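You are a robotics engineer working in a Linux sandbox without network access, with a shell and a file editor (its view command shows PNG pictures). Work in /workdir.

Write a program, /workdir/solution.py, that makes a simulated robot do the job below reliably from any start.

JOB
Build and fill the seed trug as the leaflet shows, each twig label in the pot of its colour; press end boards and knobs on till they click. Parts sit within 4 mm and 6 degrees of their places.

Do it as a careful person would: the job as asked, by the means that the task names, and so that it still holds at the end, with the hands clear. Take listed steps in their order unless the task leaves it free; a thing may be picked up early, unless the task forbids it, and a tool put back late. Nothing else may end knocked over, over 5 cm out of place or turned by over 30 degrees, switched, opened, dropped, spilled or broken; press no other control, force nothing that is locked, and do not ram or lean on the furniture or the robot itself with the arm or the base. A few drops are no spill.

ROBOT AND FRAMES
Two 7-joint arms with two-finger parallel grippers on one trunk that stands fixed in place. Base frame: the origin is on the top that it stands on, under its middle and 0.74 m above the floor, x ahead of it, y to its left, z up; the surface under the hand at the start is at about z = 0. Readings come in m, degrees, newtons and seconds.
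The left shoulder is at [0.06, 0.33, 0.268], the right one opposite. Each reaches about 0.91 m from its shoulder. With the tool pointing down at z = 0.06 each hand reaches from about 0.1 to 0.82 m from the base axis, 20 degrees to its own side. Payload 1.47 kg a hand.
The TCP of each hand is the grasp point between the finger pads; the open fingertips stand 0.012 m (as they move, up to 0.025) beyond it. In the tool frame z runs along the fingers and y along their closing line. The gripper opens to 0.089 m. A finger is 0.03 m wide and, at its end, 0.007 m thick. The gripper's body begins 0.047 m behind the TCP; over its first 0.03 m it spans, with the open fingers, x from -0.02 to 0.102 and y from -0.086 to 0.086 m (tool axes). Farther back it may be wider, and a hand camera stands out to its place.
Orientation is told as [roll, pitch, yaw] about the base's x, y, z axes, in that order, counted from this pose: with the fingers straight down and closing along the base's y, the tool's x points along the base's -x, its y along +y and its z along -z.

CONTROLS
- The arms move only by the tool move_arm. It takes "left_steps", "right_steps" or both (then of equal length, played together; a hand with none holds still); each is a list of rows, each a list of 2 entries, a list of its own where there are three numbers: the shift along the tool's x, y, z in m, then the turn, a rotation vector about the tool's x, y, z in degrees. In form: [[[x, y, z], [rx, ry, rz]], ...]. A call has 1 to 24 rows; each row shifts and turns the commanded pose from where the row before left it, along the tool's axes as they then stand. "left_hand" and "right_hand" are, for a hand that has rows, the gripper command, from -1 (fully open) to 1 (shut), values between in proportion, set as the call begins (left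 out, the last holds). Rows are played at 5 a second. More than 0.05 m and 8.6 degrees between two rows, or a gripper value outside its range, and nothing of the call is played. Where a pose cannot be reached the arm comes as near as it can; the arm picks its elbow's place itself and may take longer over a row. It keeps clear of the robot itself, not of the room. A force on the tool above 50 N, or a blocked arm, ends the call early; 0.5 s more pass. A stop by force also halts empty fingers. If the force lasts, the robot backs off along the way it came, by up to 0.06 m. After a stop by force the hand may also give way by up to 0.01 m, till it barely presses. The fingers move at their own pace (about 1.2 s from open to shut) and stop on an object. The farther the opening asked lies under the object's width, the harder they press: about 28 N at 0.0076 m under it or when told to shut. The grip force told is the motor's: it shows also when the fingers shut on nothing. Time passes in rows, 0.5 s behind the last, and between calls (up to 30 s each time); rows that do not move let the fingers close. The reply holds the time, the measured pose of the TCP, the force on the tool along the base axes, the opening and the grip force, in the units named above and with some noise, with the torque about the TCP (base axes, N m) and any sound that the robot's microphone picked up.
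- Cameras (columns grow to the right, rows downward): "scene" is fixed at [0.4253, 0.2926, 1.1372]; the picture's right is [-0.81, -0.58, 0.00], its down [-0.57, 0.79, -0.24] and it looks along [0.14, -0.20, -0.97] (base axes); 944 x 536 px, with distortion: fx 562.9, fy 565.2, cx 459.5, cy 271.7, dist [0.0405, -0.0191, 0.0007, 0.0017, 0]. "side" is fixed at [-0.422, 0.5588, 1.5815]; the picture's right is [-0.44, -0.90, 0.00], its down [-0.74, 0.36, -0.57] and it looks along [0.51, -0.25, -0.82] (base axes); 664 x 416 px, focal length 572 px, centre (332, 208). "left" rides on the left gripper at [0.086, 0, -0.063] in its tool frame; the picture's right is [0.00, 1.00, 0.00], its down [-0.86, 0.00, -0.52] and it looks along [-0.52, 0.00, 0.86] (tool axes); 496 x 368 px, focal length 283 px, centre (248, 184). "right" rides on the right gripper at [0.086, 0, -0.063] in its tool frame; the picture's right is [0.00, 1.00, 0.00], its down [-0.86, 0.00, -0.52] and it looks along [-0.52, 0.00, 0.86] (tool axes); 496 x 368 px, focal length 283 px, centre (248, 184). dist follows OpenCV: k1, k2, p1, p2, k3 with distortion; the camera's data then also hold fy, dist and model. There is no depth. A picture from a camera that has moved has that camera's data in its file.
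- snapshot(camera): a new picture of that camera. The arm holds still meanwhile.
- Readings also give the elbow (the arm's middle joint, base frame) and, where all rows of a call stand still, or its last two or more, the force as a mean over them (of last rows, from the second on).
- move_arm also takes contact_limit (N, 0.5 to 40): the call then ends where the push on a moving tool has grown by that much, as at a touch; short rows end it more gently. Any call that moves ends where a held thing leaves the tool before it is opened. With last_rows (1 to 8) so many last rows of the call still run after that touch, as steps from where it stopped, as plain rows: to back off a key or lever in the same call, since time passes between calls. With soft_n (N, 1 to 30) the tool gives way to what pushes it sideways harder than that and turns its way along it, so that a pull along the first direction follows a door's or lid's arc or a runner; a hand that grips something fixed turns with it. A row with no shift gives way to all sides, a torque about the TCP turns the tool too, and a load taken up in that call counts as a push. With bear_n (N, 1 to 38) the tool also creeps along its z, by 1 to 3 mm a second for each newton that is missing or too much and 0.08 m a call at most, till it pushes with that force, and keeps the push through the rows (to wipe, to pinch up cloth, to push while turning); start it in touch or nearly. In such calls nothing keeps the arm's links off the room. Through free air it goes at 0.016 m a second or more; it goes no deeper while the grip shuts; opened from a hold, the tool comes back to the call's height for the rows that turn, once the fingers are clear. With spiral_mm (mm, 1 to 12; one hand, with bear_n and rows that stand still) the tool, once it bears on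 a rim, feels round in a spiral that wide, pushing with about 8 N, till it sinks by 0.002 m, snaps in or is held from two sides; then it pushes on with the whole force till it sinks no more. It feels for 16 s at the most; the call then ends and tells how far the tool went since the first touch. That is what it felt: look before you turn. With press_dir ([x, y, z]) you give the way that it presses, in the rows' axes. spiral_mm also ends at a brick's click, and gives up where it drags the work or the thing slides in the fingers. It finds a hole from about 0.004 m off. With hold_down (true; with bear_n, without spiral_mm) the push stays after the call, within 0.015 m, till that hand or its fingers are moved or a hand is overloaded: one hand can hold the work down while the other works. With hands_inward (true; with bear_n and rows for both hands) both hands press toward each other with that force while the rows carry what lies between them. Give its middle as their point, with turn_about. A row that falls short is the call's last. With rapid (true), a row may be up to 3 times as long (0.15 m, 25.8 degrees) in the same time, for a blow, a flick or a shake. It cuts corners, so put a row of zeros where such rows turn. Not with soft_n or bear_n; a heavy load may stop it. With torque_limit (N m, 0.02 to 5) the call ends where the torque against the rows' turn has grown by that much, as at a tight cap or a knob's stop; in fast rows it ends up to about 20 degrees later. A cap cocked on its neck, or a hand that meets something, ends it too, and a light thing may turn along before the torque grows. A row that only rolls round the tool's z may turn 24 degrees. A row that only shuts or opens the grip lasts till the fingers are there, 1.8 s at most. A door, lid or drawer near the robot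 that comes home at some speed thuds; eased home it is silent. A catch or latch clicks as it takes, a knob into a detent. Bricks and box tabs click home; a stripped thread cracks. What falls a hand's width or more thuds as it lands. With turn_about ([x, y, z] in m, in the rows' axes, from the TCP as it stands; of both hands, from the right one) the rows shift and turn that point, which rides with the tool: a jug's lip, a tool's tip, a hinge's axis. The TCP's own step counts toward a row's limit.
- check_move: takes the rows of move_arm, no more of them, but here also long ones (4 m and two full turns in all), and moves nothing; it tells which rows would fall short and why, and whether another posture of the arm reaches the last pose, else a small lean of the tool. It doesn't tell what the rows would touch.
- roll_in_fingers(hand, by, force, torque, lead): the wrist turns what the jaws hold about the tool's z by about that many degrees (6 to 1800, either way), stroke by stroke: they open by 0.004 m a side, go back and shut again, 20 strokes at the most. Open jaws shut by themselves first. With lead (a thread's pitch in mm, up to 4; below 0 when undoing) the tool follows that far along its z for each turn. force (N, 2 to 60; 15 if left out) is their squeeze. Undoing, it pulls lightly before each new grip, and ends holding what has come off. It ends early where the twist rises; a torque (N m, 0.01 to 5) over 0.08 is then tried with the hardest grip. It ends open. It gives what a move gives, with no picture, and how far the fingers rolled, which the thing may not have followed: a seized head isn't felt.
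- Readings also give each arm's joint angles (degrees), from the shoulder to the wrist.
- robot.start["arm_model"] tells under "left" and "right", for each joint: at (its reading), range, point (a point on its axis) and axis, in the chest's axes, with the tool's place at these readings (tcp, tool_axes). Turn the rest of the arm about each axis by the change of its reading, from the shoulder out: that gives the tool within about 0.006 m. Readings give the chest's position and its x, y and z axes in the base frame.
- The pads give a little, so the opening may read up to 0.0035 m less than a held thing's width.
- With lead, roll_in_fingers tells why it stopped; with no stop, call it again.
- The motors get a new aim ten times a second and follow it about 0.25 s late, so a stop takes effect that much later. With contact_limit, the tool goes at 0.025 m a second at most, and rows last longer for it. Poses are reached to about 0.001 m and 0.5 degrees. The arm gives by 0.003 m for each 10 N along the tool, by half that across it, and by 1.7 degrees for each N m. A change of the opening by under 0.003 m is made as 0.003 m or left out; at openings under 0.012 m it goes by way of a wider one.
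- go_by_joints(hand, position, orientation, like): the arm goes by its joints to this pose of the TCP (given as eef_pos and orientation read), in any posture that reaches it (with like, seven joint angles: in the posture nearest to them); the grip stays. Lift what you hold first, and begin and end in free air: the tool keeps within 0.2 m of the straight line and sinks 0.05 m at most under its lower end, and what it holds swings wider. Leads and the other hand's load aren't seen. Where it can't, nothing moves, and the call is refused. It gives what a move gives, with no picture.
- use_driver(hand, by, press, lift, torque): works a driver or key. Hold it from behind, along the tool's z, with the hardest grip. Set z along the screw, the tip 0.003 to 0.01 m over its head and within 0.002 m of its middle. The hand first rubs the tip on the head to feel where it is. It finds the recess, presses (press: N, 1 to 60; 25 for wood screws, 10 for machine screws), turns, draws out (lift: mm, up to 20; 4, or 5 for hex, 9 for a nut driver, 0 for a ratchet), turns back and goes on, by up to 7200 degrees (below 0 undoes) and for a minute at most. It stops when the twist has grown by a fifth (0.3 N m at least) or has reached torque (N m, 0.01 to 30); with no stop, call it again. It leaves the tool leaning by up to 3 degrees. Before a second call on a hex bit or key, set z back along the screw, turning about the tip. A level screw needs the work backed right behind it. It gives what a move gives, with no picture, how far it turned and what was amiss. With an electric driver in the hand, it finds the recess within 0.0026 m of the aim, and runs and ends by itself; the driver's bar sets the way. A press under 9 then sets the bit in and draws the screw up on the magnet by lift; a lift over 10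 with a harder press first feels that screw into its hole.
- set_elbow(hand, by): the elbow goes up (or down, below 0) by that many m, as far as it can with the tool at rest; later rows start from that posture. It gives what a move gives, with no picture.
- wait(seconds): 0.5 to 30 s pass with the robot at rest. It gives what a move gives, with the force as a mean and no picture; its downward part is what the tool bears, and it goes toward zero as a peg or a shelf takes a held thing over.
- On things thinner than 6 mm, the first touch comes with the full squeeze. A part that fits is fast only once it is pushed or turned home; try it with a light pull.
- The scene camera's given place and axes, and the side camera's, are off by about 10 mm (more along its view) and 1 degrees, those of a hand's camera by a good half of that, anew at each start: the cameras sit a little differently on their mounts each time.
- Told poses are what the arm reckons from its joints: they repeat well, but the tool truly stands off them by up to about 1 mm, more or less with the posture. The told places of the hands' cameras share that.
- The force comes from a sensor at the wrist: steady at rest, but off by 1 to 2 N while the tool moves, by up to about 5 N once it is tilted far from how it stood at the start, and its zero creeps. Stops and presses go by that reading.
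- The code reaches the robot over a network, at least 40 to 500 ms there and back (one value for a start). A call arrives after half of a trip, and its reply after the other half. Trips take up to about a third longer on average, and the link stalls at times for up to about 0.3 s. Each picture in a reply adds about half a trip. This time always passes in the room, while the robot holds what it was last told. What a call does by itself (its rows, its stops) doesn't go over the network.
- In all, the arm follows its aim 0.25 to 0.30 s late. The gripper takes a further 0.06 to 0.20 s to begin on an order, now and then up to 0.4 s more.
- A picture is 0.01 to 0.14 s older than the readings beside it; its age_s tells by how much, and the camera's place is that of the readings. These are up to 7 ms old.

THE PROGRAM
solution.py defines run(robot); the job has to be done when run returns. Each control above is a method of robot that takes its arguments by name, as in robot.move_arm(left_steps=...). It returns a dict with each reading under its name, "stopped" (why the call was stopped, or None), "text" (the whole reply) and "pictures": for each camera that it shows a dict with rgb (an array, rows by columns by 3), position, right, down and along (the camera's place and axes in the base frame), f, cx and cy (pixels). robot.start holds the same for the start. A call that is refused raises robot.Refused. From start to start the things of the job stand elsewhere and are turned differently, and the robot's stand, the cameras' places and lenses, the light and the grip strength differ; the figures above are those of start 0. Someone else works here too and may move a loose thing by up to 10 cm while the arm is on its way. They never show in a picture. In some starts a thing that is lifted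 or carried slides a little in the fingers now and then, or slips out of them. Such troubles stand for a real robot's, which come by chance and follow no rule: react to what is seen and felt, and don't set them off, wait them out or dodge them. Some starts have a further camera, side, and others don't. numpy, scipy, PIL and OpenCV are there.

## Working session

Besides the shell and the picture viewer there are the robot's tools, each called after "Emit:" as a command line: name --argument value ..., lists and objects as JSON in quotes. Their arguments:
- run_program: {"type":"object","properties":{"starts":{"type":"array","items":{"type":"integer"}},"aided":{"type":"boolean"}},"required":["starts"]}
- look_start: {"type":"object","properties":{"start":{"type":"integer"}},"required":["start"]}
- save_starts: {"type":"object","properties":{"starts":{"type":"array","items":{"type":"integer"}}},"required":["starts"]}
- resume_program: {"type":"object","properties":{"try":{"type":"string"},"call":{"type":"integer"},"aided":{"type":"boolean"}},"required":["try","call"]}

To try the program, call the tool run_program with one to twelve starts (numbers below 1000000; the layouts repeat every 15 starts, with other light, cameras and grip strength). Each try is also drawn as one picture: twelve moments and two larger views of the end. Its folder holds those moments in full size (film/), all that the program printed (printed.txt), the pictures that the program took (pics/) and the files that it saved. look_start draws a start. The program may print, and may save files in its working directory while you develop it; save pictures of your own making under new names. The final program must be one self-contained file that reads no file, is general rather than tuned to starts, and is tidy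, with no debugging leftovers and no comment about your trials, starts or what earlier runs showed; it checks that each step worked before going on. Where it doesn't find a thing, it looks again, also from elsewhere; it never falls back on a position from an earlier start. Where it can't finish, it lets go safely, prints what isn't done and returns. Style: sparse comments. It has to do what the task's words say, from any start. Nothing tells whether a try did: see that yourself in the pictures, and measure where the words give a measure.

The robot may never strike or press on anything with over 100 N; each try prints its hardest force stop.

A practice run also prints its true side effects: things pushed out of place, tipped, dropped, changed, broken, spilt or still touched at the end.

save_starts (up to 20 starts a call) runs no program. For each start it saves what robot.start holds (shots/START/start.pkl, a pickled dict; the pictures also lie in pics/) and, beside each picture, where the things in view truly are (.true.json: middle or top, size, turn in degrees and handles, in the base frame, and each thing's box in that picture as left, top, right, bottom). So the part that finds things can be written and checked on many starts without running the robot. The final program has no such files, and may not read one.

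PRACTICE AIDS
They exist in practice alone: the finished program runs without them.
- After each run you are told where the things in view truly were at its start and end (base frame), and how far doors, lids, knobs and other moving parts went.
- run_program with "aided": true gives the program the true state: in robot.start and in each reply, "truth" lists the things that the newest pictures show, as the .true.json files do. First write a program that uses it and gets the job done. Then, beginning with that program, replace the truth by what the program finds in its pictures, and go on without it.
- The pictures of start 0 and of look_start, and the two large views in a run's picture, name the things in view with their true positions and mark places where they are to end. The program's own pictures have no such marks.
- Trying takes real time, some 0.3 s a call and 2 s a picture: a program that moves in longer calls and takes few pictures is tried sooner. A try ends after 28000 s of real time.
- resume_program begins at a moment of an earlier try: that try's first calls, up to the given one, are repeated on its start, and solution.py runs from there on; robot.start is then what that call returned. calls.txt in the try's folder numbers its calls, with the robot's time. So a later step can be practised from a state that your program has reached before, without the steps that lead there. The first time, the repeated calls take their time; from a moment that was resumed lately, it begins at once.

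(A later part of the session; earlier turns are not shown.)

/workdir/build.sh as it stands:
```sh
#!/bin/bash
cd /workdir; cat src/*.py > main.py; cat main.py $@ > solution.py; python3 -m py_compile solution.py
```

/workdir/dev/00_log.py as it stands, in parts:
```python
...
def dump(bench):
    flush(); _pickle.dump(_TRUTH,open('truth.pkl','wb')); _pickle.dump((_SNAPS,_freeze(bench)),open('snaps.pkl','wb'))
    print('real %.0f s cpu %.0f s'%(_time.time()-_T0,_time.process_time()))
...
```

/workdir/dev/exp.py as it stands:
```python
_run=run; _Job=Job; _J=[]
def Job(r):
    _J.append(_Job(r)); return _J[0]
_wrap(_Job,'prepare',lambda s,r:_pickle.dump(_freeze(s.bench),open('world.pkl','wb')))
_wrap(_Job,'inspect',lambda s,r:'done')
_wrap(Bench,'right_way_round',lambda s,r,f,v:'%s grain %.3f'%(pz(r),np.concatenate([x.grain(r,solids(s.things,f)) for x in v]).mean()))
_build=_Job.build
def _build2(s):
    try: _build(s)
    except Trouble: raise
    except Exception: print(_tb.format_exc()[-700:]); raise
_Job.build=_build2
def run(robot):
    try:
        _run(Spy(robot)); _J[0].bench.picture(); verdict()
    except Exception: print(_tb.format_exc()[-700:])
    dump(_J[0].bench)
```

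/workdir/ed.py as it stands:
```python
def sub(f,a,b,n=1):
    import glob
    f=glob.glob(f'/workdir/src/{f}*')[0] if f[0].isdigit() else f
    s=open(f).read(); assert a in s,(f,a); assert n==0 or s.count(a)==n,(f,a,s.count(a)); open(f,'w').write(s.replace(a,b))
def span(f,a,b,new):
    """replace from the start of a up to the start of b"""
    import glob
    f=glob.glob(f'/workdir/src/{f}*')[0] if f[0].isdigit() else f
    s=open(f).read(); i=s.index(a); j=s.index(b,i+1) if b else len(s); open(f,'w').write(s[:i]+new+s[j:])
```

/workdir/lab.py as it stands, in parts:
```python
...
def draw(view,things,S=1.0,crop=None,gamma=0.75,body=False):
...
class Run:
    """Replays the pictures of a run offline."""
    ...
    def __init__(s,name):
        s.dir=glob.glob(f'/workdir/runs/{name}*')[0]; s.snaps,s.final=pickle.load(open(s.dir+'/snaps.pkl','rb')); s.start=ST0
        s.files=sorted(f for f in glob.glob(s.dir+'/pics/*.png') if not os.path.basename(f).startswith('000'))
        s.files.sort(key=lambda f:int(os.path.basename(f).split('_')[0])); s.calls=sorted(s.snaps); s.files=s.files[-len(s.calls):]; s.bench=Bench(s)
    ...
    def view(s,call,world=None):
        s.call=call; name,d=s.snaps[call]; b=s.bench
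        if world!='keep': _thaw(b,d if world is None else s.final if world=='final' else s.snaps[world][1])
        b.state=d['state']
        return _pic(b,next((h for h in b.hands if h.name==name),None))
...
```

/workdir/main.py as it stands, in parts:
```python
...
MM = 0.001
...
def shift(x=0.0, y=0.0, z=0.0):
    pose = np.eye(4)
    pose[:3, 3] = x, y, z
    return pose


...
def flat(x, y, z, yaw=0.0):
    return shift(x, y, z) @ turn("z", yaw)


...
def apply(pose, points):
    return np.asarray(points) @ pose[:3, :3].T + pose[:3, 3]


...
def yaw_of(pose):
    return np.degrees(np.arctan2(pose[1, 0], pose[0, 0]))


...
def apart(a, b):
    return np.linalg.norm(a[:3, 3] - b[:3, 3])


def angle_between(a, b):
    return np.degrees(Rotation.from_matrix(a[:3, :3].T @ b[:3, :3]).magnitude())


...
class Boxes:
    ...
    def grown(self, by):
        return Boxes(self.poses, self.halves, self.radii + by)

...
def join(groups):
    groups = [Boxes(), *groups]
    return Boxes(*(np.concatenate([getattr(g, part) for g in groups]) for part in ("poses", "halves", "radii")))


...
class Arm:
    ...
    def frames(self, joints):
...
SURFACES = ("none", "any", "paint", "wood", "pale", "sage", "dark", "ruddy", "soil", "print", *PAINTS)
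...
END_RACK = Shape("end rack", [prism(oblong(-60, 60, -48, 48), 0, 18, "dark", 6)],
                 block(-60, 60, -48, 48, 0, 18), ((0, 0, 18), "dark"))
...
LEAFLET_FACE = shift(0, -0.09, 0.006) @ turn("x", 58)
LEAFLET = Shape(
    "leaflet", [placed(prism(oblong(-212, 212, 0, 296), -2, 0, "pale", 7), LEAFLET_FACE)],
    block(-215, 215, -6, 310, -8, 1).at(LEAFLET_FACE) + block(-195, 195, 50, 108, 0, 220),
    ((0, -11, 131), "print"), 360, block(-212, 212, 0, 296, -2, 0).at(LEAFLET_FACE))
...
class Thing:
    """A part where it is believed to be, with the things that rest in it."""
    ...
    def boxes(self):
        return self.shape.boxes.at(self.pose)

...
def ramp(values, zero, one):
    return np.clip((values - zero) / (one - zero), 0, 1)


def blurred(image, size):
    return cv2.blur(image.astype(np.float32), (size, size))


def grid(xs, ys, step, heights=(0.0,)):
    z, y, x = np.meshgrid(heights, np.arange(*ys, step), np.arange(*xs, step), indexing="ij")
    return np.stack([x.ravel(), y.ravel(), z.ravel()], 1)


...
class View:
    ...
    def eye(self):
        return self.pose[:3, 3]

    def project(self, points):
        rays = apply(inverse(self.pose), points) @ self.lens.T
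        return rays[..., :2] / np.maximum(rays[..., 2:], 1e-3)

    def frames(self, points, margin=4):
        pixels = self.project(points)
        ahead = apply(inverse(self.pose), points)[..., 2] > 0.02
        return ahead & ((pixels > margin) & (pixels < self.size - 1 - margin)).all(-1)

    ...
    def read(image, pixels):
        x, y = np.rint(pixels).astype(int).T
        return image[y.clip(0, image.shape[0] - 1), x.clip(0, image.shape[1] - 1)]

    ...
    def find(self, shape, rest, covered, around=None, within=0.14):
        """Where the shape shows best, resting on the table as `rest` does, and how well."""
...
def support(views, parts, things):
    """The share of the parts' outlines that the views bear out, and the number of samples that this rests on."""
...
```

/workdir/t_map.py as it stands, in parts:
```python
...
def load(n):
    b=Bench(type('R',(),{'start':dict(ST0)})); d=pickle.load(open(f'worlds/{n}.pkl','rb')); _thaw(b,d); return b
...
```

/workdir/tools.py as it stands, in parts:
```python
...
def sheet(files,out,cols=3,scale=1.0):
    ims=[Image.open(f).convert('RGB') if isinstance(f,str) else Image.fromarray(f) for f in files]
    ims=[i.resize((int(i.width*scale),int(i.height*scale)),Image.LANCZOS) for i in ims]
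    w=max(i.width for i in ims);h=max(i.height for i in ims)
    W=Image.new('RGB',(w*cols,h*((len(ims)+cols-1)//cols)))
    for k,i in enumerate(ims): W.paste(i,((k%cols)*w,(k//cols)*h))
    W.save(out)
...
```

View /workdir/v/a.png

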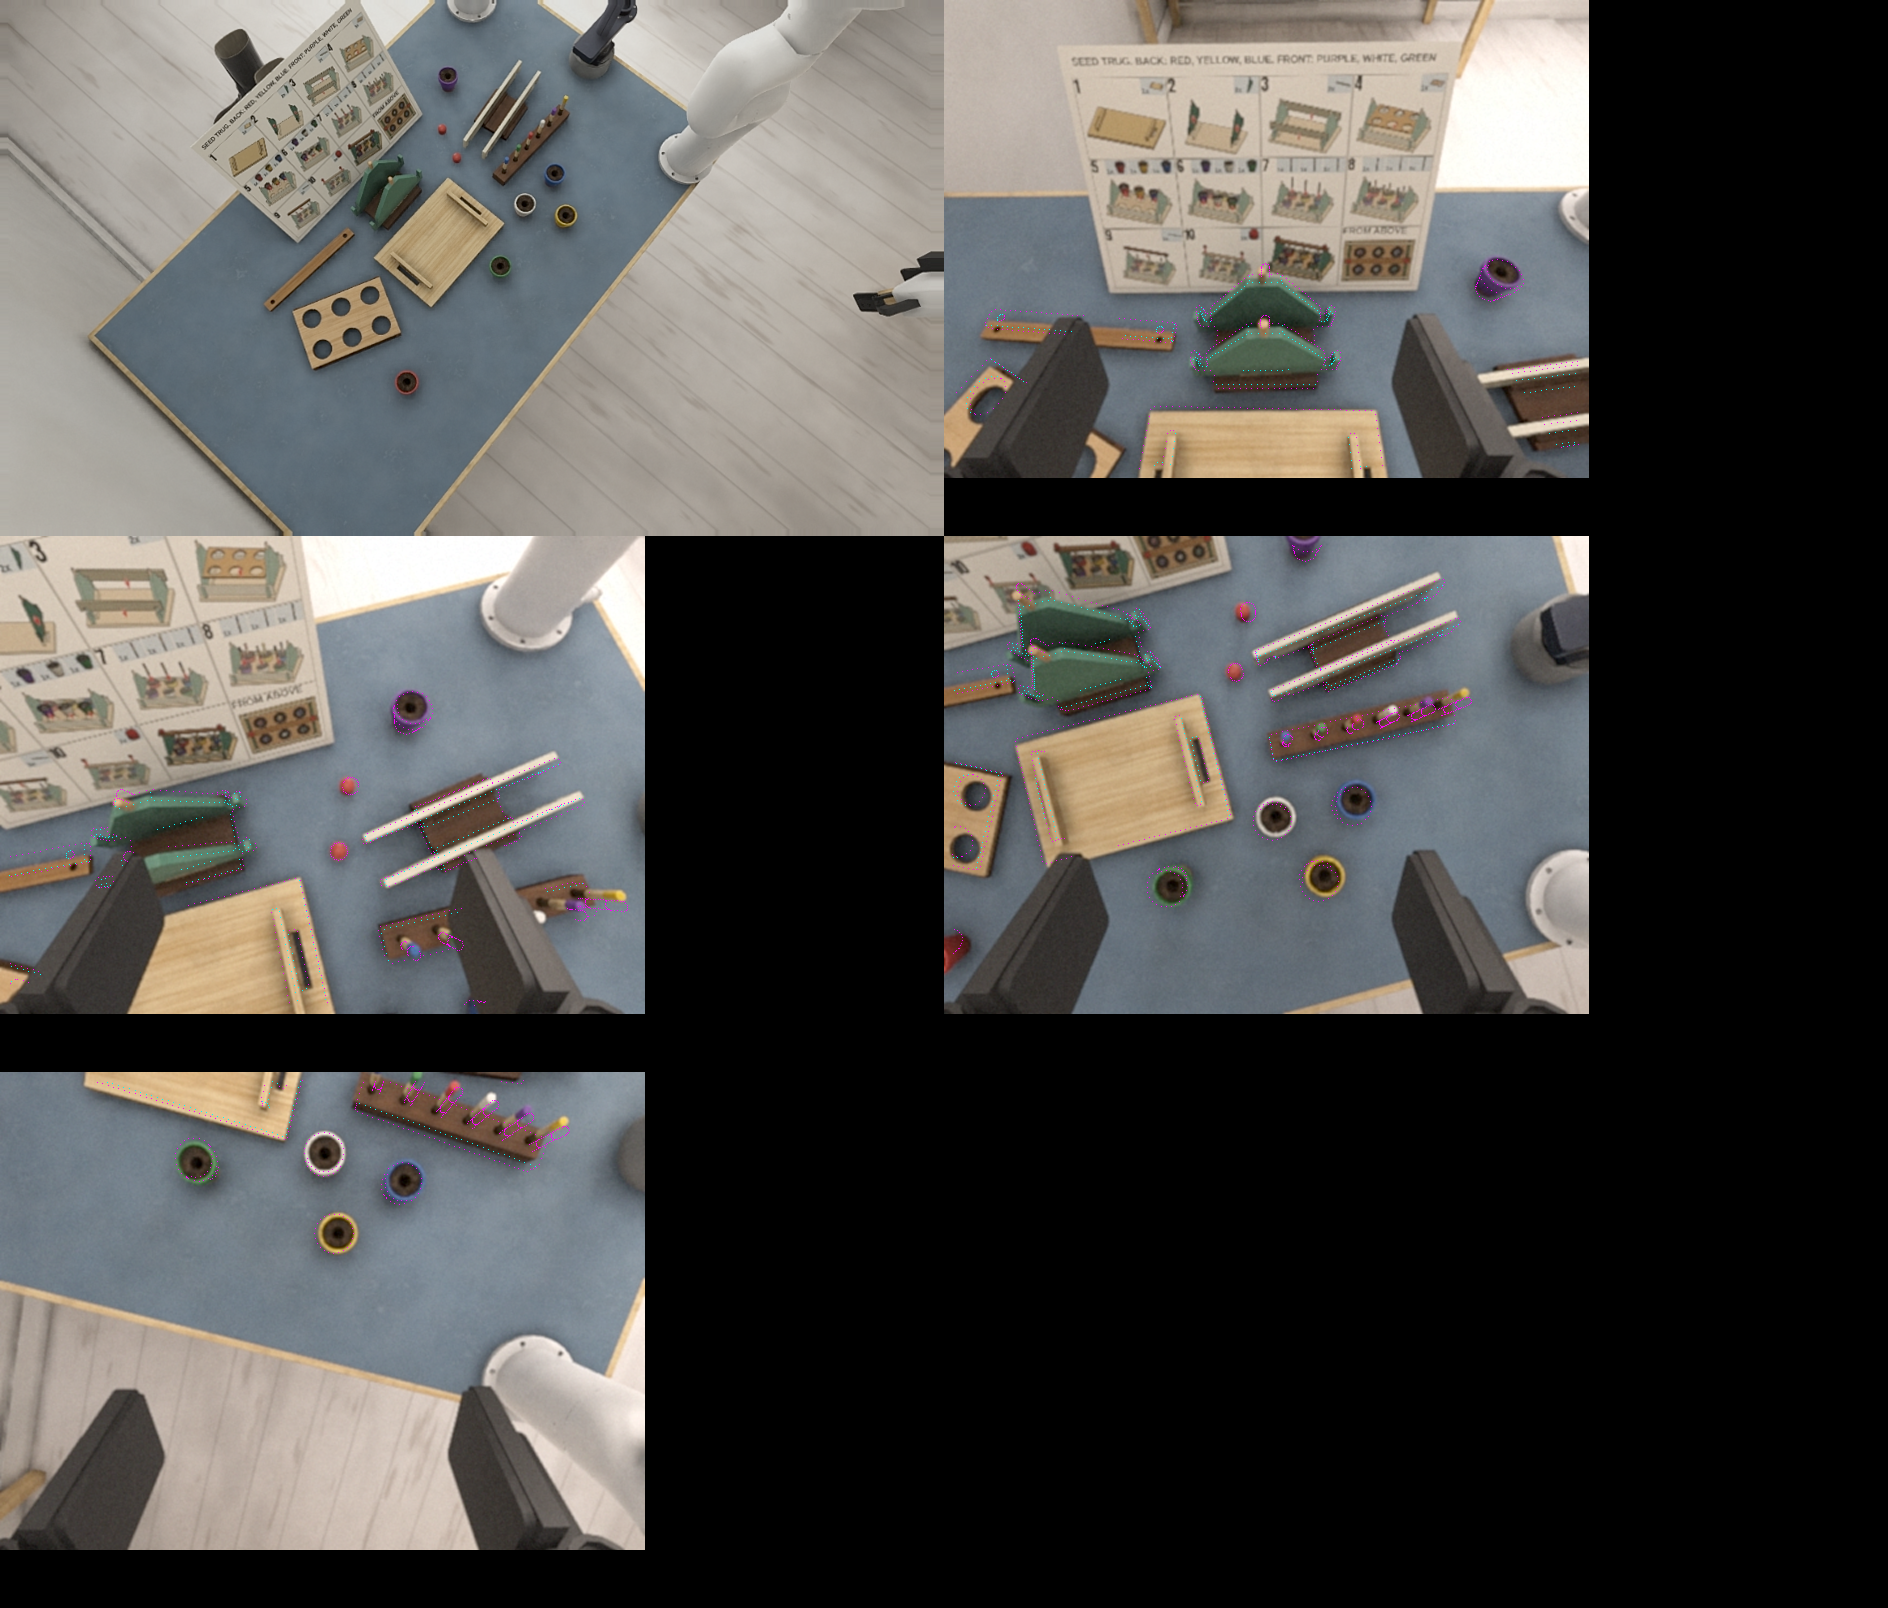

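```bash
cd /workdir && grep -n -i -B1 -A7 "leaflet" src/30_shapes.py | head -80; sed -n 1,100p src/30_shapes.py; cat t_leaf.py
```

```text
178-
179:LEAFLET_FACE = shift(0, -0.09, 0.006) @ turn("x", 58)
180:LEAFLET = Shape(
181:    "leaflet", [placed(prism(oblong(-212, 212, 0, 296), -2, 0, "pale", 7), LEAFLET_FACE)],
182:    block(-215, 215, -6, 310, -8, 1).at(LEAFLET_FACE) + block(-195, 195, 50, 108, 0, 220),
183:    ((0, -11, 131), "print"), 360, block(-212, 212, 0, 296, -2, 0).at(LEAFLET_FACE))
184-
185-STOCK = {END_RACK: [(END, shift(0, y, 0.018)) for y in (-0.027, 0.027)],
186-         SLAT_RACK: [(SLAT, shift(0, y, 0.012)) for y in (-0.026, 0.026)],
187-         HOLDER: [(LABEL, shift(0.04 * k - 0.1, 0, 0.005)) for k in range(6)]}
188-PLATE_STAND = 0.009
189-RESTS = {POT: [np.eye(4), shift(z=0.0146) @ turn("y", 76), shift(z=0.0465) @ turn("y", 180)],
190-         KNOB: [np.eye(4), shift(z=0.0097) @ turn("y", 90), shift(z=0.02) @ turn("y", 180)],
# ---------------------------------------------------------------- the shapes of the parts

PAINTS = {"red": (1.3, -0.3), "yellow": (0.38, -1.4), "blue": (-0.35, 0.37),
          "purple": (0.62, 0.65), "white": (0.21, -0.22), "green": (-0.55, -0.75)}
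SURFACES = ("none", "any", "paint", "wood", "pale", "sage", "dark", "ruddy", "soil", "print", *PAINTS)
EDGE = np.dtype([("point", float, 3), ("along", float, 3), ("out", float, 3), ("faces", float, (2, 3)),
                 ("surface", int), ("sharp", bool), ("depth", float)])


def edge(a, b, faces, surface, depth, sharp=True, spacing=7.0):
    """Samples of the edge from a to b, where two faces with these normals meet."""
    a, b = np.array(a, float), np.array(b, float)
    count = int(np.ceil(np.linalg.norm(b - a) / spacing))
    samples = np.zeros(count, EDGE)
    samples["point"] = (a + (b - a) * (np.arange(count)[:, None] + 0.5) / count) * MM
    samples["along"], samples["faces"], samples["sharp"] = unit(b - a), unit(np.array(faces, float)), sharp
    samples["surface"], samples["depth"] = SURFACES.index(surface), depth * MM
    samples["out"] = unit(samples["faces"].sum(1))
    return samples


def placed(edges, pose):
    edges = edges.copy()
    edges["point"] = apply(pose, edges["point"])
    for direction in ("along", "out", "faces"):
        edges[direction] = edges[direction] @ pose[:3, :3].T
    return edges


def prism(outline, z0, z1, surface, depth, corners=True):
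    """Edges of a prism whose outline runs anticlockwise, or clockwise round a hole."""
    points = np.c_[outline, np.zeros(len(outline))]
    ends = np.roll(points, -1, 0)
    sides = np.cross(ends - points, UP)
    edges = []
    for k, (a, b) in enumerate(zip(points, ends)):
        edges += [edge(a + z * UP, b + z * UP, (face, sides[k]), surface, depth) for z, face in ((z0, -UP), (z1, UP))]
        if corners:
            edges.append(edge(a + z0 * UP, a + z1 * UP, (sides[k - 1], sides[k]), surface, depth))
    return np.concatenate(edges)


def upright(half_outline, thickness, surface, depth):
    """Edges of a board that stands along x, from the right half of its outline."""
    outline = half_outline + [(-x, z) for x, z in reversed(half_outline)]
    return placed(prism(outline, -thickness / 2, thickness / 2, surface, depth), turn("x", 90))


def oblong(x0, x1, y0, y1):
    return [(x0, y0), (x1, y0), (x1, y1), (x0, y1)]


def lathe(profile, surface, depth, sides=24):
    """Edges of a turned shape; the profile of (radius, height) runs with the material on its left."""
    profile = np.array([(r, 0, z) for r, z in profile], float)
    normals = unit(np.cross([0, 1, 0], np.diff(profile, axis=0)))
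    facet = [turn("z", side * 180 / sides)[:3, :3] for side in (-1, 1)]
    edges = []
    for k, normal in enumerate(normals):
        if abs(normal[0]) > 0.3 and np.linalg.norm(profile[k + 1] - profile[k]) > 3:
            edges.append(edge(profile[k], profile[k + 1], [f @ normal for f in facet], surface, depth, False, 4.0))
        if k:
            edges.append(edge(profile[k] - [0, 1, 0], profile[k] + [0, 1, 0], normals[k - 1:k + 1], surface, depth,
                              normals[k - 1] @ normal < 0.5))
    return np.concatenate([placed(np.concatenate(edges), turn("z", 360 * k / sides)) for k in range(sides)])


def hole(x, y, radius, z0, z1, surface, depth, sides):
    profile = [(radius + 1, z1), (radius, z1), (radius, z0), (radius + 1, z0)]
    edges = lathe(profile, surface, depth, sides)
    return placed(edges[edges["sharp"]], shift(x * MM, y * MM))


def band(radius, z, out, surface):
    """The line round a stick at which a colour ends, going up (1) or down (-1)."""
    line = edge((radius, -1, z), (radius, 1, z), [(1, 0, 0), (0, 0, 0)], surface, 4, False)
    line["out"] = out * UP
    return np.concatenate([placed(line, turn("z", yaw)) for yaw in range(0, 360, 18)])


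def both(edges):
    return np.concatenate([edges, placed(edges, turn("z", 180))])


def twice(boxes):
    return boxes.at([np.eye(4), turn("z", 180)])


class Shape:
    """What a part looks like and what room it takes; the origin lies under its middle."""

    def __init__(self, name, edges, boxes, heart, repeat=180, solid=None):
        self.name, self.boxes, self.repeat = name, boxes, repeat
        self.solid = boxes if solid is None else solid
        self.heart, self.heart_surface = np.array(heart[0]) * MM, SURFACES.index(heart[1])
        edges = np.concatenate(edges)
        buried = self.solid.contain(edges["point"] + 0.7 * MM * edges["out"])
        self.edges = np.random.default_rng(0).permutation(edges[~buried])
        self.radius = np.hypot(*self.edges["point"][:, :2].T).max()
        self.size = np.ptp(self.edges["point"], axis=0).max()
import glob,json,pickle,re,sys
exec(open('main.py').read())
from PIL import Image
tiles={}
for d in sorted(glob.glob('runs/03[0-5]_start*'),reverse=True):
    n=int(d.split('start')[1])%15
    if n in tiles: continue
    try: W=pickle.load(open(d+'/world.pkl','rb'))
    except Exception: continue
    L=next(t[1] for t in W['things'] if t[0]=='leaflet')
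    best=None
    for j in sorted(glob.glob(d+'/pics/*.json')):
        if 'true' in j or 'side' in j: continue
        name=j.split('_')[-1][:-5]
        P=json.load(open(j))
        T=shift(*P['position']); T[:3,:3]=np.transpose([P['right'],P['down'],P['along']]); T=T@W['cams'][name][0]
        u,v=np.meshgrid(np.linspace(-.215,.215,516),np.linspace(.3,0,360))
        pts=apply(L@LEAFLET_FACE,np.stack([u,v,0*u],-1))
        c=apply(inverse(T),pts); 
        if c[...,2].min()<.05: continue
        px=c[...,:2]/c[...,2:]*P['f']+[P['cx'],P['cy']]
        size=(944,536) if name=='scene' else (496,368)
        fr=((px>0)&(px<size)).all(-1).mean()
        area=np.cross(px[0,-1]-px[0,0],px[-1,0]-px[0,0])
        s=fr**6*area
        if best is None or s>best[0]: best=(s,j,px)
    im=np.array(Image.open(best[1][:-5]+'.png').convert('RGB'))
    t=cv2.remap(im,best[2].astype(np.float32),None,cv2.INTER_CUBIC)
    t=(255*(t/np.percentile(t,95)).clip(0,1)**.8).astype(np.uint8)
    cv2.putText(t,str(n),(5,355),0,1,(255,0,255),2)
    tiles[n]=t
print(sorted(tiles))
T=[tiles[k] for k in sorted(tiles)]
while len(T)%4: T.append(0*T[0])
Image.fromarray(np.vstack([np.hstack(T[i:i+4]) for i in range(0,len(T),4)])).save('v/leaf.png')
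```

```bash
cd /workdir && cat > t_lf.py <<'E'
from lab import *
r=Run(sys.argv[1]); ims=[]
for c in map(int,sys.argv[2:]):
    v=r.view(c); b=r.bench
    pose,score=v.find(LEAFLET,np.eye(4),join([t.boxes() for t in b.things if t.shape is not LEAFLET]).grown(2*MM))
    print(c,None if pose is None else (np.round(pose[:2,3]*1e3),round(yaw_of(pose))),round(score,2),'table',np.round(v.camera.table,2))
    th=[Thing(LEAFLET,pose)] if pose is not None else []
    if th: print('   support',support([v],th,th))
    a=draw(v,th,1.0)
    m=np.dstack([v.surfaces[SURFACES.index(k)] for k in ('pale','print','any')])
    ims+= [cv2.resize(a,(496,368)),cv2.resize(m,(496,368))]
sheet(ims,'v/a.png',cols=4)
E
python3 t_lf.py 042_start113 7 11 13 17; cat dev/00_log.py | head -80
```

```text
7 (array([ 588., -313.]), 179) 0.75 table [4.27 4.44 4.54]
   support (np.float64(0.693069306930693), 202)
11 (array([ 762., -333.]), 115) 0.4 table [4.43 4.54 4.63]
   support (np.float64(0.26256983240223464), 179)
13 (array([ 601., -305.]), 179) 0.61 table [4.43 4.54 4.63]
   support (np.float64(0.2391304347826087), 92)
17 (array([557., 459.]), 1) 0.52 table [4.43 4.54 4.63]
   support (np.float64(0.01020408163265306), 98)


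# ======== development only
import time as _time, pickle as _pickle, traceback as _tb
_T0=_time.time()
def pz(p): return '(%.1f %.1f %.1f y%.1f l%.1f)'%(*(p[:3,3]*1e3),yaw_of(p),lean_of(p))
def dz(a,b):
    d=untwist(inverse(a)@b); return '[%.1f %.1f %.1f | %.1f %.1f %.1f]'%(*(d[:3]*1e3),*np.degrees(d[3:]))
_LOG=[]; _TRUTH={}
def offsets(upto=10**9):
    """latest true offsets (mm, floor frame) of the parts that are near a seat"""
    last={}; fl=None
    for c in sorted(_TRUTH):
        if c>upto: break
        fl=next((t for t in _TRUTH[c] if t[0]=='trug floor'),fl)
        if not fl: continue
        F=inverse(flat(*fl[1][:2],0,fl[2]))
        for n,p,yaw,tilt in _TRUTH[c]:
            key=next((k for k in ('end board','slat','plate','thumb pot','label','handle','knob') if k in n and 'rack' not in n and 'holder' not in n),None)
            if not key or p is None: continue
            seats={'end board':[(x,0,74.5) for x in(105,-105)],'slat':[(0,y,32.5) for y in(70.2,-70.2)],'plate':[(0,0,35)],'thumb pot':[(*q,37) for q in POT_PLACES.values()],'label':[(*q,70) for q in POT_PLACES.values()],'handle':[(0,0,132)],'knob':[(x,0,148) for x in(105,-105)]}[key]
            d=apply(F,p)*1e3-np.array(seats); k=np.linalg.norm(d,axis=1).argmin()
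            if np.linalg.norm(d[k])<15: last[key,k]=(c,n,d[k],tilt)
    return last
def verdict():
    L=offsets()
    if not L: return
    o=[]
    for key in ('end board','slat','plate','thumb pot','label','handle','knob'):
        V=[v for (k,_),v in L.items() if k==key]
        o.append('%s x%d'%(key[-5:].strip(),len(V))+(' %.1f/%.0f'%(max(np.linalg.norm(v[2]) for v in V),max(v[3] or 0 for v in V)) if V else ''))
    print('TRUE',', '.join(o))
def log(*a):
    _LOG.append('%3d %s'%(Spy.calls,' '.join(map(str,a))))
    if len(_LOG)%20==0: flush()
def flush(): open('log.txt','w').write('\n'.join(_LOG)+'\n')
class Spy:
    calls=0; pics=[]
    def __init__(s,r): s.r=r; s.start=r.start; s.Refused=r.Refused
    def __getattr__(s,m):
        def f(**k):
            Spy.calls+=1
            try: o=getattr(s.r,m)(**k)
            except s.Refused as e: log('REFUSED',m,e); raise
            if m=='snapshot':
                T=o.get('truth') or []; T=T['things'] if isinstance(T,dict) else T
                _TRUTH[Spy.calls]=[(t['name'],t.get('centre') or t.get('top'),t.get('yaw'),t.get('tilt')) for t in T]; return o
            h=k.get('hand') or ('left' if 'left_steps' in k else 'right')
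            if m=='check_move': log('check',o['text']); return o
            extra=[l for l in o['text'].split('\n') if not l.startswith(('left_','right_','time','chest','left joints','right joints','stops so'))]
            log('  .',m[:4],h[0],len(k.get(h+'_steps',[])),' '.join(f'{a[:5]}={b:.2g}' for a,b in k.items() if isinstance(b,(int,float))),'t%.0f'%o['time'],
                (np.array(o[h+'_eef_pos'])*1e3).round(1).tolist(),'F',o[h+'_ft_force'],'w%.1f'%(o[h+'_grip_width']*1e3),'q',np.round(o[h+'_joint angles']).astype(int).tolist(),'miss%.0f'%abs(np.subtract(k['like'],o[h+'_joint angles'])).max() if 'like' in k else '',' | '.join(extra).replace('the force on the tool changed by as much as was asked; the commanded pose now lies on the row\'s line, as far along as the tool got','TOUCH')[:300])
            return o
        return f
def _draw(view,things,S=2):
    im=cv2.resize((255*(view.rgb/255)**.75).astype(np.uint8),None,fx=S,fy=S,interpolation=cv2.INTER_CUBIC)
    for t in things:
        e,o=view.visible_edges(t,solids(things,t))
        for u,k in zip((view.project(e['point'])+.5)*S-.5,o):
            cv2.circle(im,(int(round(u[0])),int(round(u[1]))),1,(255,0,255) if k else (0,255,255),-1)
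    return im
def _freeze(bench):
    return dict(things=[(t.shape.name,t.pose,t.colour,bench.things.index(t.carrier) if t.carrier in bench.things else -1,t.tints) for t in bench.things],
        cams={h.name:(h.camera.pose,h.camera.table) for h in bench.hands}|{'scene':(bench.scene.pose,bench.scene.table)},
        held={h.name:(bench.things.index(h.held),h.grip,h.held_width) for h in bench.hands if h.held},grasps={h.name:dict(vars(h.grasp)) for h in bench.hands if h.held},berth=bench.berth,
        state={k:v for k,v in bench.state.items() if k not in('pictures','truth','text')})
def _thaw(bench,d):
    shapes={s.name:s for s in (FLOOR,END,SLAT,PLATE,HANDLE,POT,LABEL,KNOB,END_RACK,SLAT_RACK,HOLDER,LEAFLET)}
    bench.things=[Thing(shapes[n],p) for n,p,*_ in d['things']]
    for t,(n,p,c,k,ti) in zip(bench.things,d['things']):
        t.colour,t.tints=c,list(ti)
        if k>=0: t.rest_on(bench.things[k])
    for h in bench.hands:
        h.camera.pose,h.camera.table=d['cams'][h.name]
        h.held=None
        if h.name in d['held']: k,h.grip,h.held_width=d['held'][h.name]; h.held=bench.things[k]
        if h.name in d.get('grasps',{}): g=d['grasps'][h.name]; h.grasp=next((x for x in GRASPS[h.held.shape]+FALLEN_GRASPS[h.held.shape] if np.allclose(x.entry,g['entry']) and x.wide==g['wide']),GRASPS[h.held.shape][0])
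    bench.scene.pose,bench.scene.table=d['cams']['scene']; bench.berth=d['berth']
_SNAPS={}
_pic=Bench.picture
```

View /workdir/v/a.png

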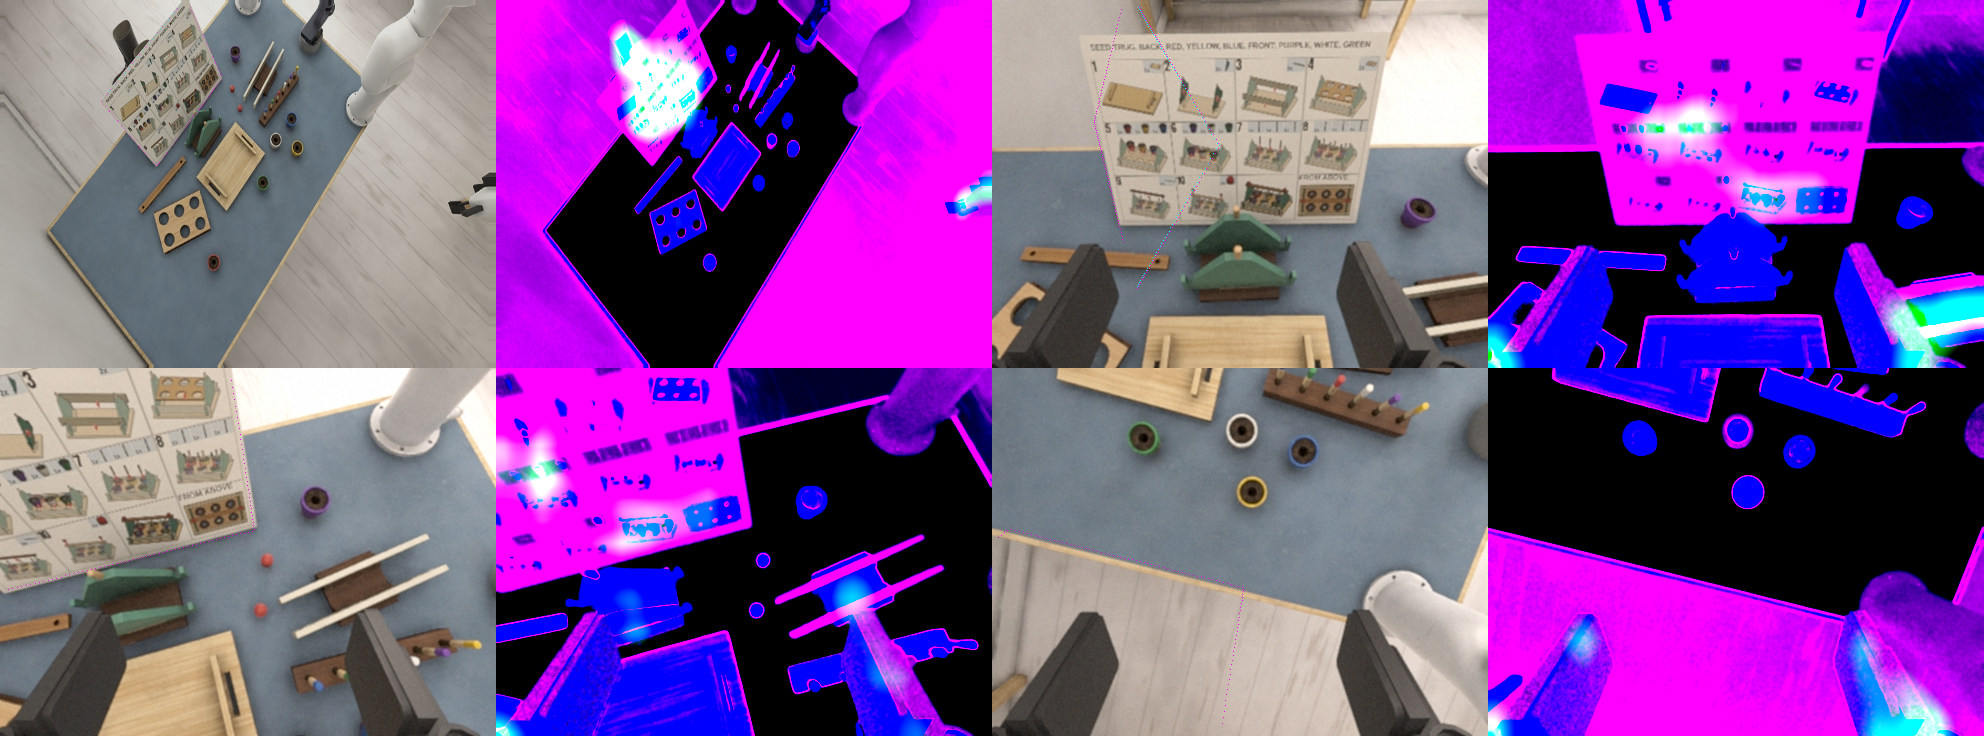

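```bash
cd /workdir && cat > t_lf2.py <<'E'
# collects (view, true leaflet pose) for many runs: the scene picture and the first hand pictures
from lab import *
out=[]
for d in sorted(glob.glob('runs/0[34]*_start*')):
    if not os.path.exists(d+'/snaps.pkl'): continue
    try: r=Run(os.path.basename(d))
    except Exception as e: continue
    if not r.calls or r.snaps[r.calls[0]][0]!='scene' or r.calls[0]>12: continue
    L=[t[1] for t in r.final['things'] if t[0]=='leaflet']
    if not L: continue
    if '113' in d: L=[flat(.59,-.313,0,179)]
    for c in r.calls[:8]:
        try: v=r.view(c)
        except Exception as e: print(d,c,e); break
        out.append((os.path.basename(d),c,r.snaps[c][0],L[0]))
pickle.dump(out,open('cache/leaf.pkl','wb')); print(len(out),len({o[0] for o in out}))
T=[]
for name,c,cam,L in out:
    if cam=='scene' or c>14: continue
    r=Run(name); v=r.view(c)
    u,w=np.meshgrid(np.linspace(-.215,.215,860),np.linspace(.3,0,600))
    pts=apply(L@LEAFLET_FACE,np.stack([u,w,0*u],-1))
    v.camera.pose=r.final['cams'][cam][0]
    if v.frames(pts).mean()<.98: continue
    t=cv2.remap(v.logs,v.project(pts).astype(np.float32),None,cv2.INTER_CUBIC).mean(2); T.append(t-np.percentile(t,85))
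print(len(T))
m=np.median(T,0); np.save('cache/leafm.npy',m)
im=(255*np.exp(m).clip(0,1)).astype(np.uint8); im=np.dstack([im]*3)
for x in range(-200,201,50): cv2.putText(im,str(x),(int((x+215)*2)-10,595),0,.4,(255,0,0))
for y in range(0,300,25): cv2.putText(im,str(y),(0,int((300-y)*2)),0,.4,(255,0,0))
Image.fromarray(im).save('v/a.png')
E
time python3 t_lf2.py
```

```text
592 74
72
real	0m53.715s
user	0m50.235s
sys	0m2.656s
```

View /workdir/v/a.png

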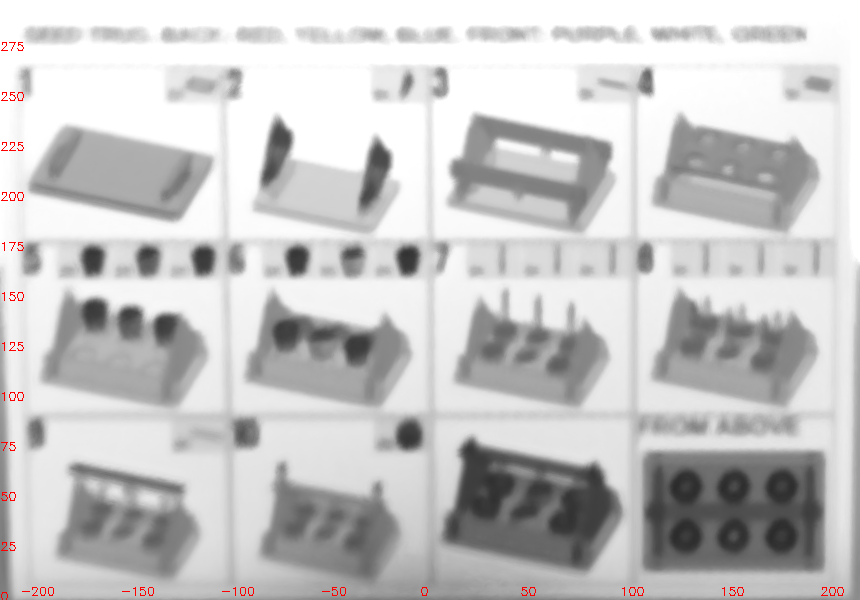

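```bash
cd /workdir && cp -r src src_old7 && python3 - <<'E'
from ed import sub
sub('30','''
STOCK = {END_RACK''','''DRAWINGS = [LEAFLET_FACE @ shift(x * MM, y * MM) for x in (-153, -51, 51, 153) for y in (38, 122, 210)]

STOCK = {END_RACK''')
sub('40','''    def bare_table(self):''','''    def drawings(self, pose):
        """How many of the leaflet's drawings show, darker than the pale paper round them, were it at this pose."""
        count = 0
        cell = grid((-0.048, 0.049), (-0.04, 0.041), 0.008)
        middle = (abs(cell[:, :2]) < (0.025, 0.017)).all(1)
        for points in (apply(pose @ place, cell) for place in DRAWINGS):
            if self.frames(points).mean() > 0.8:
                light = self.read(self.logs, self.project(points)).mean(1)
                paper = light > np.percentile(light, 75)
                pale = self.read(self.surfaces[SURFACES.index("pale")], self.project(points[paper])) > 100
                count += pale.sum() > 0.7 * len(pale) and np.median(light[middle]) < light[paper].min() - 0.15
        return count

    def bare_table(self):''')
E
./build.sh dev/00_log.py dev/exp.py; cat > t_lf3.py <<'E'
from lab import *
out=pickle.load(open('cache/leaf.pkl','rb')); part=int(sys.argv[1]); R={}
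def prints(v,k,th):
    light=v.logs.mean(2); pale=v.surfaces[SURFACES.index('pale')]/255; other=v.surfaces[1]/255
    ink=(cv2.dilate(light,np.ones((k,k)))-light>th)&(cv2.dilate(pale,np.ones((k,k)))>0.5)
    printed=ramp(blurred(ink,25),0.03,0.1)*ramp(blurred(other<0.25,25),0.3,0.15)
    return blurred(printed,70)
last=None
for name,c,cam,L in out:
    if hash(name[-3:].encode()[-1])%2!=part or c>14: continue
    if name!=last: r=Run(name); last=name
    v=r.view(c); h=apply(L,LEAFLET.heart)[None]
    if not v.frames(h).all(): continue
    print(name,c,cam,'drawings',v.drawings(L),' '.join('%.2f/%.2f'%(v.read(p,v.project(h))[0],(p>.55).mean()) for p in (prints(v,7,.5),prints(v,7,.3),prints(v,11,.35),prints(v,11,.25))),flush=True)
E
python3 t_lf3.py 0 > /tmp/a0.txt & python3 t_lf3.py 1 > /tmp/a1.txt; wait; cat /tmp/a0.txt /tmp/a1.txt > /tmp/a.txt; wc -l /tmp/a.txt; sort -k6 /tmp/a.txt | head -14; echo; sort -k5n /tmp/a.txt | head -14
```

```text
193 /tmp/a.txt
042_start113 13 left drawings 8 0.34/0.06 0.80/0.30 0.78/0.33 0.96/0.36
042_start113 11 left drawings 12 0.41/0.09 0.93/0.30 0.90/0.34 0.99/0.41
038_start90 13 left drawings 7 0.42/0.11 0.79/0.18 0.76/0.20 0.85/0.22
039_start93 11 right drawings 12 0.47/0.06 0.94/0.25 0.88/0.27 1.00/0.35
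042_start105 9 right drawings 12 0.48/0.07 0.92/0.26 0.90/0.29 1.00/0.35
030_start45 13 left drawings 6 0.48/0.15 0.92/0.20 0.86/0.22 0.99/0.24
042_start105 11 right drawings 12 0.49/0.06 0.93/0.25 0.89/0.25 0.99/0.30
036_start82 11 left drawings 2 0.49/0.09 0.55/0.12 0.61/0.16 0.65/0.18
030_start47 13 left drawings 7 0.49/0.16 0.94/0.22 0.91/0.24 0.99/0.25
035_start70 10 right drawings 12 0.51/0.07 0.94/0.23 0.91/0.26 1.00/0.33
035_start67 9 right drawings 12 0.52/0.10 0.94/0.27 0.90/0.29 1.00/0.36
039_start96 10 right drawings 12 0.52/0.12 0.93/0.28 0.90/0.30 1.00/0.36
036_start89 11 right drawings 11 0.56/0.13 0.95/0.31 0.91/0.36 1.00/0.42
035_start62 7 scene drawings 8 0.58/0.03 1.00/0.05 0.97/0.05 1.00/0.06

035_start72 7 scene drawings 0 0.77/0.04 0.98/0.06 0.96/0.06 1.00/0.07
036_start75 7 scene drawings 1 0.89/0.06 1.00/0.08 1.00/0.09 1.00/0.12
030_start51 7 scene drawings 2 0.93/0.05 1.00/0.08 1.00/0.09 1.00/0.10
030_start56 7 scene drawings 2 0.94/0.06 1.00/0.08 1.00/0.08 1.00/0.10
035_start61 7 scene drawings 2 0.93/0.05 1.00/0.09 1.00/0.09 1.00/0.11
036_start82 11 left drawings 2 0.49/0.09 0.55/0.12 0.61/0.16 0.65/0.18
032_start6 14 left drawings 3 0.83/0.06 0.98/0.10 0.99/0.13 0.99/0.14
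036_start78 7 scene drawings 3 0.87/0.04 1.00/0.07 1.00/0.07 1.00/0.11
042_start111 7 scene drawings 3 0.92/0.06 1.00/0.09 1.00/0.10 1.00/0.12
042_start112 7 scene drawings 3 0.87/0.05 1.00/0.07 1.00/0.08 1.00/0.11
031_start10 7 scene drawings 4 0.90/0.03 1.00/0.06 1.00/0.07 1.00/0.10
036_start82 7 scene drawings 4 0.90/0.06 1.00/0.09 1.00/0.10 1.00/0.12
030_start50 7 scene drawings 5 0.97/0.06 1.00/0.09 1.00/0.10 1.00/0.12
031_start0 13 left drawings 5 0.78/0.18 0.93/0.19 0.92/0.20 0.95/0.22
```

```bash
cd /workdir && python3 - <<'E'
from ed import sub
sub('40','- light > 0.5) & (cv2','- light > 0.33) & (cv2')
E
./build.sh dev/00_log.py dev/exp.py; cat > t_lf3.py <<'E'
from lab import *
out=pickle.load(open('cache/leaf.pkl','rb')); part=int(sys.argv[1]); R={}
last=None
for name,c,cam,L in out:
    if name[-3:].encode()[-1]%2!=part or c>(17 if '113' in name or int(name[:3])>37 else 13): continue
    if name!=last: r=Run(name); last=name
    v=r.view(c); h=apply(L,LEAFLET.heart)[None]; t=time.time()
    pose,score=v.find(LEAFLET,np.eye(4),join([t.boxes() for t in r.bench.things if t.shape is not LEAFLET]).grown(2*MM))
    if pose is None: print(name,c,cam,'in' if v.frames(h).all() else 'out','none',flush=True); continue
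    print(name,c,cam,'in' if v.frames(h).all() else 'out','err %.0f %.0f score %.2f draw %d t %.1f'%(apart(pose,L)*1e3,angle_between(pose,L),score,v.drawings(pose),time.time()-t),flush=True)
E
export OMP_NUM_THREADS=1; timeout 570 python3 t_lf3.py 0 > /tmp/a0.txt & timeout 570 python3 t_lf3.py 1 > /tmp/a1.txt; wait; cat /tmp/a0.txt /tmp/a1.txt > /tmp/a.txt; wc -l /tmp/a.txt; python3 - <<'E'
R=[l.split() for l in open('/tmp/a.txt')]
G=[r for r in R if r[4]=='err' and float(r[5])<45 and float(r[6])<8]; B=[r for r in R if r not in G]
print(len(G),'good; weakest:'); 
for r in sorted(G,key=lambda r:int(r[10]))[:10]+sorted(G,key=lambda r:float(r[8]))[:6]: print(' '.join(r))
print('bad, in view:')
for r in B:
    if r[3]=='in': print(' '.join(r))
print('bad, out of view:',sum(r[3]=='out' for r in B))
for r in sorted([r for r in B if r[3]=='out' and r[4]=='err'],key=lambda r:-int(r[10]))[:8]: print(' '.join(r))
print(max(float(r[-1]) for r in R if r[4]=='err'))
E
```

```text
266 /tmp/a.txt
155 good; weakest:
039_start96 14 left in err 12 1 score 0.32 draw 6 t 0.9
038_start83 15 left in err 38 0 score 0.31 draw 6 t 0.8
035_start72 13 left in err 29 1 score 0.29 draw 7 t 0.8
035_start61 13 left in err 11 3 score 0.31 draw 7 t 0.8
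036_start81 12 left in err 30 1 score 0.27 draw 7 t 0.7
038_start87 13 left in err 17 2 score 0.30 draw 7 t 0.8
039_start87 13 left in err 15 2 score 0.30 draw 7 t 0.7
035_start68 7 scene in err 21 2 score 0.76 draw 8 t 0.6
035_start73 7 scene in err 9 0 score 0.65 draw 8 t 0.7
042_start113 13 left in err 10 1 score 0.64 draw 8 t 0.6
036_start81 12 left in err 30 1 score 0.27 draw 7 t 0.7
035_start72 13 left in err 29 1 score 0.29 draw 7 t 0.8
038_start87 13 left in err 17 2 score 0.30 draw 7 t 0.8
039_start87 13 left in err 15 2 score 0.30 draw 7 t 0.7
035_start61 13 left in err 11 3 score 0.31 draw 7 t 0.8
038_start83 15 left in err 38 0 score 0.31 draw 6 t 0.8
bad, in view:
030_start46 13 left in err 98 63 score 0.29 draw 3 t 0.9
030_start50 11 left in err 154 73 score 0.26 draw 3 t 0.9
031_start0 13 left in err 123 71 score 0.29 draw 3 t 0.8
032_start0 13 left in err 105 70 score 0.30 draw 3 t 0.8
035_start62 13 left in err 176 75 score 0.32 draw 2 t 0.9
035_start72 7 scene in err 46 0 score 0.61 draw 12 t 0.9
036_start82 7 scene in err 47 0 score 0.61 draw 12 t 0.9
036_start82 11 left in err 431 27 score 0.34 draw 0 t 0.5
036_start84 13 left in err 144 68 score 0.30 draw 2 t 0.8
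038_start76 13 left in err 123 61 score 0.31 draw 3 t 0.8
038_start80 11 left in err 158 67 score 0.36 draw 3 t 0.8
038_start88 15 left in err 177 67 score 0.31 draw 3 t 0.8
038_start90 13 left in err 133 71 score 0.29 draw 3 t 0.8
039_start102 12 left in err 152 64 score 0.25 draw 2 t 0.8
039_start116 11 right in err 220 6 score 0.38 draw 1 t 1.0
039_start92 13 left in err 165 69 score 0.29 draw 3 t 0.8
039_start94 13 left in err 92 7 score 0.29 draw 5 t 0.8
042_start106 13 left in err 102 33 score 0.26 draw 1 t 0.8
042_start110 11 left in err 86 35 score 0.25 draw 3 t 0.7
042_start114 12 left in err 89 71 score 0.26 draw 3 t 0.8
030_start45 13 left in err 157 69 score 0.34 draw 3 t 0.9
030_start47 13 left in err 109 70 score 0.26 draw 4 t 0.8
030_start53 13 left in err 68 28 score 0.27 draw 3 t 1.0
030_start57 12 left in err 118 34 score 0.31 draw 3 t 0.8
031_start9 13 left in err 252 11 score 0.27 draw 2 t 0.8
032_start9 13 left in err 262 8 score 0.26 draw 2 t 0.7
035_start65 11 left in err 96 37 score 0.28 draw 3 t 0.8
035_start73 13 left in err 102 34 score 0.28 draw 2 t 0.8
036_start75 13 left in err 86 70 score 0.32 draw 3 t 0.8
036_start79 13 left in err 177 69 score 0.33 draw 4 t 0.8
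038_start99 13 left in err 252 11 score 0.29 draw 5 t 0.8
042_start105 14 left in err 155 71 score 0.32 draw 3 t 0.8
042_start107 13 left in err 115 35 score 0.30 draw 2 t 0.9
042_start109 13 left in err 184 69 score 0.30 draw 4 t 0.8
042_start111 15 left in err 96 0 score 0.26 draw 6 t 0.7
bad, out of view: 76
035_start67 11 left out err 122 20 score 0.16 draw 5 t 0.5
031_start10 13 left out err 641 84 score 0.13 draw 4 t 0.4
032_start10 13 left out err 640 79 score 0.13 draw 4 t 0.4
035_start70 12 left out err 601 82 score 0.14 draw 4 t 0.5
038_start86 12 left out err 830 166 score 0.22 draw 4 t 0.3
038_start85 15 left out err 554 66 score 0.17 draw 4 t 0.1
039_start93 17 left out err 724 31 score 0.21 draw 4 t 0.4
042_start112 12 left out err 75 22 score 0.21 draw 3 t 0.5
1.1
```

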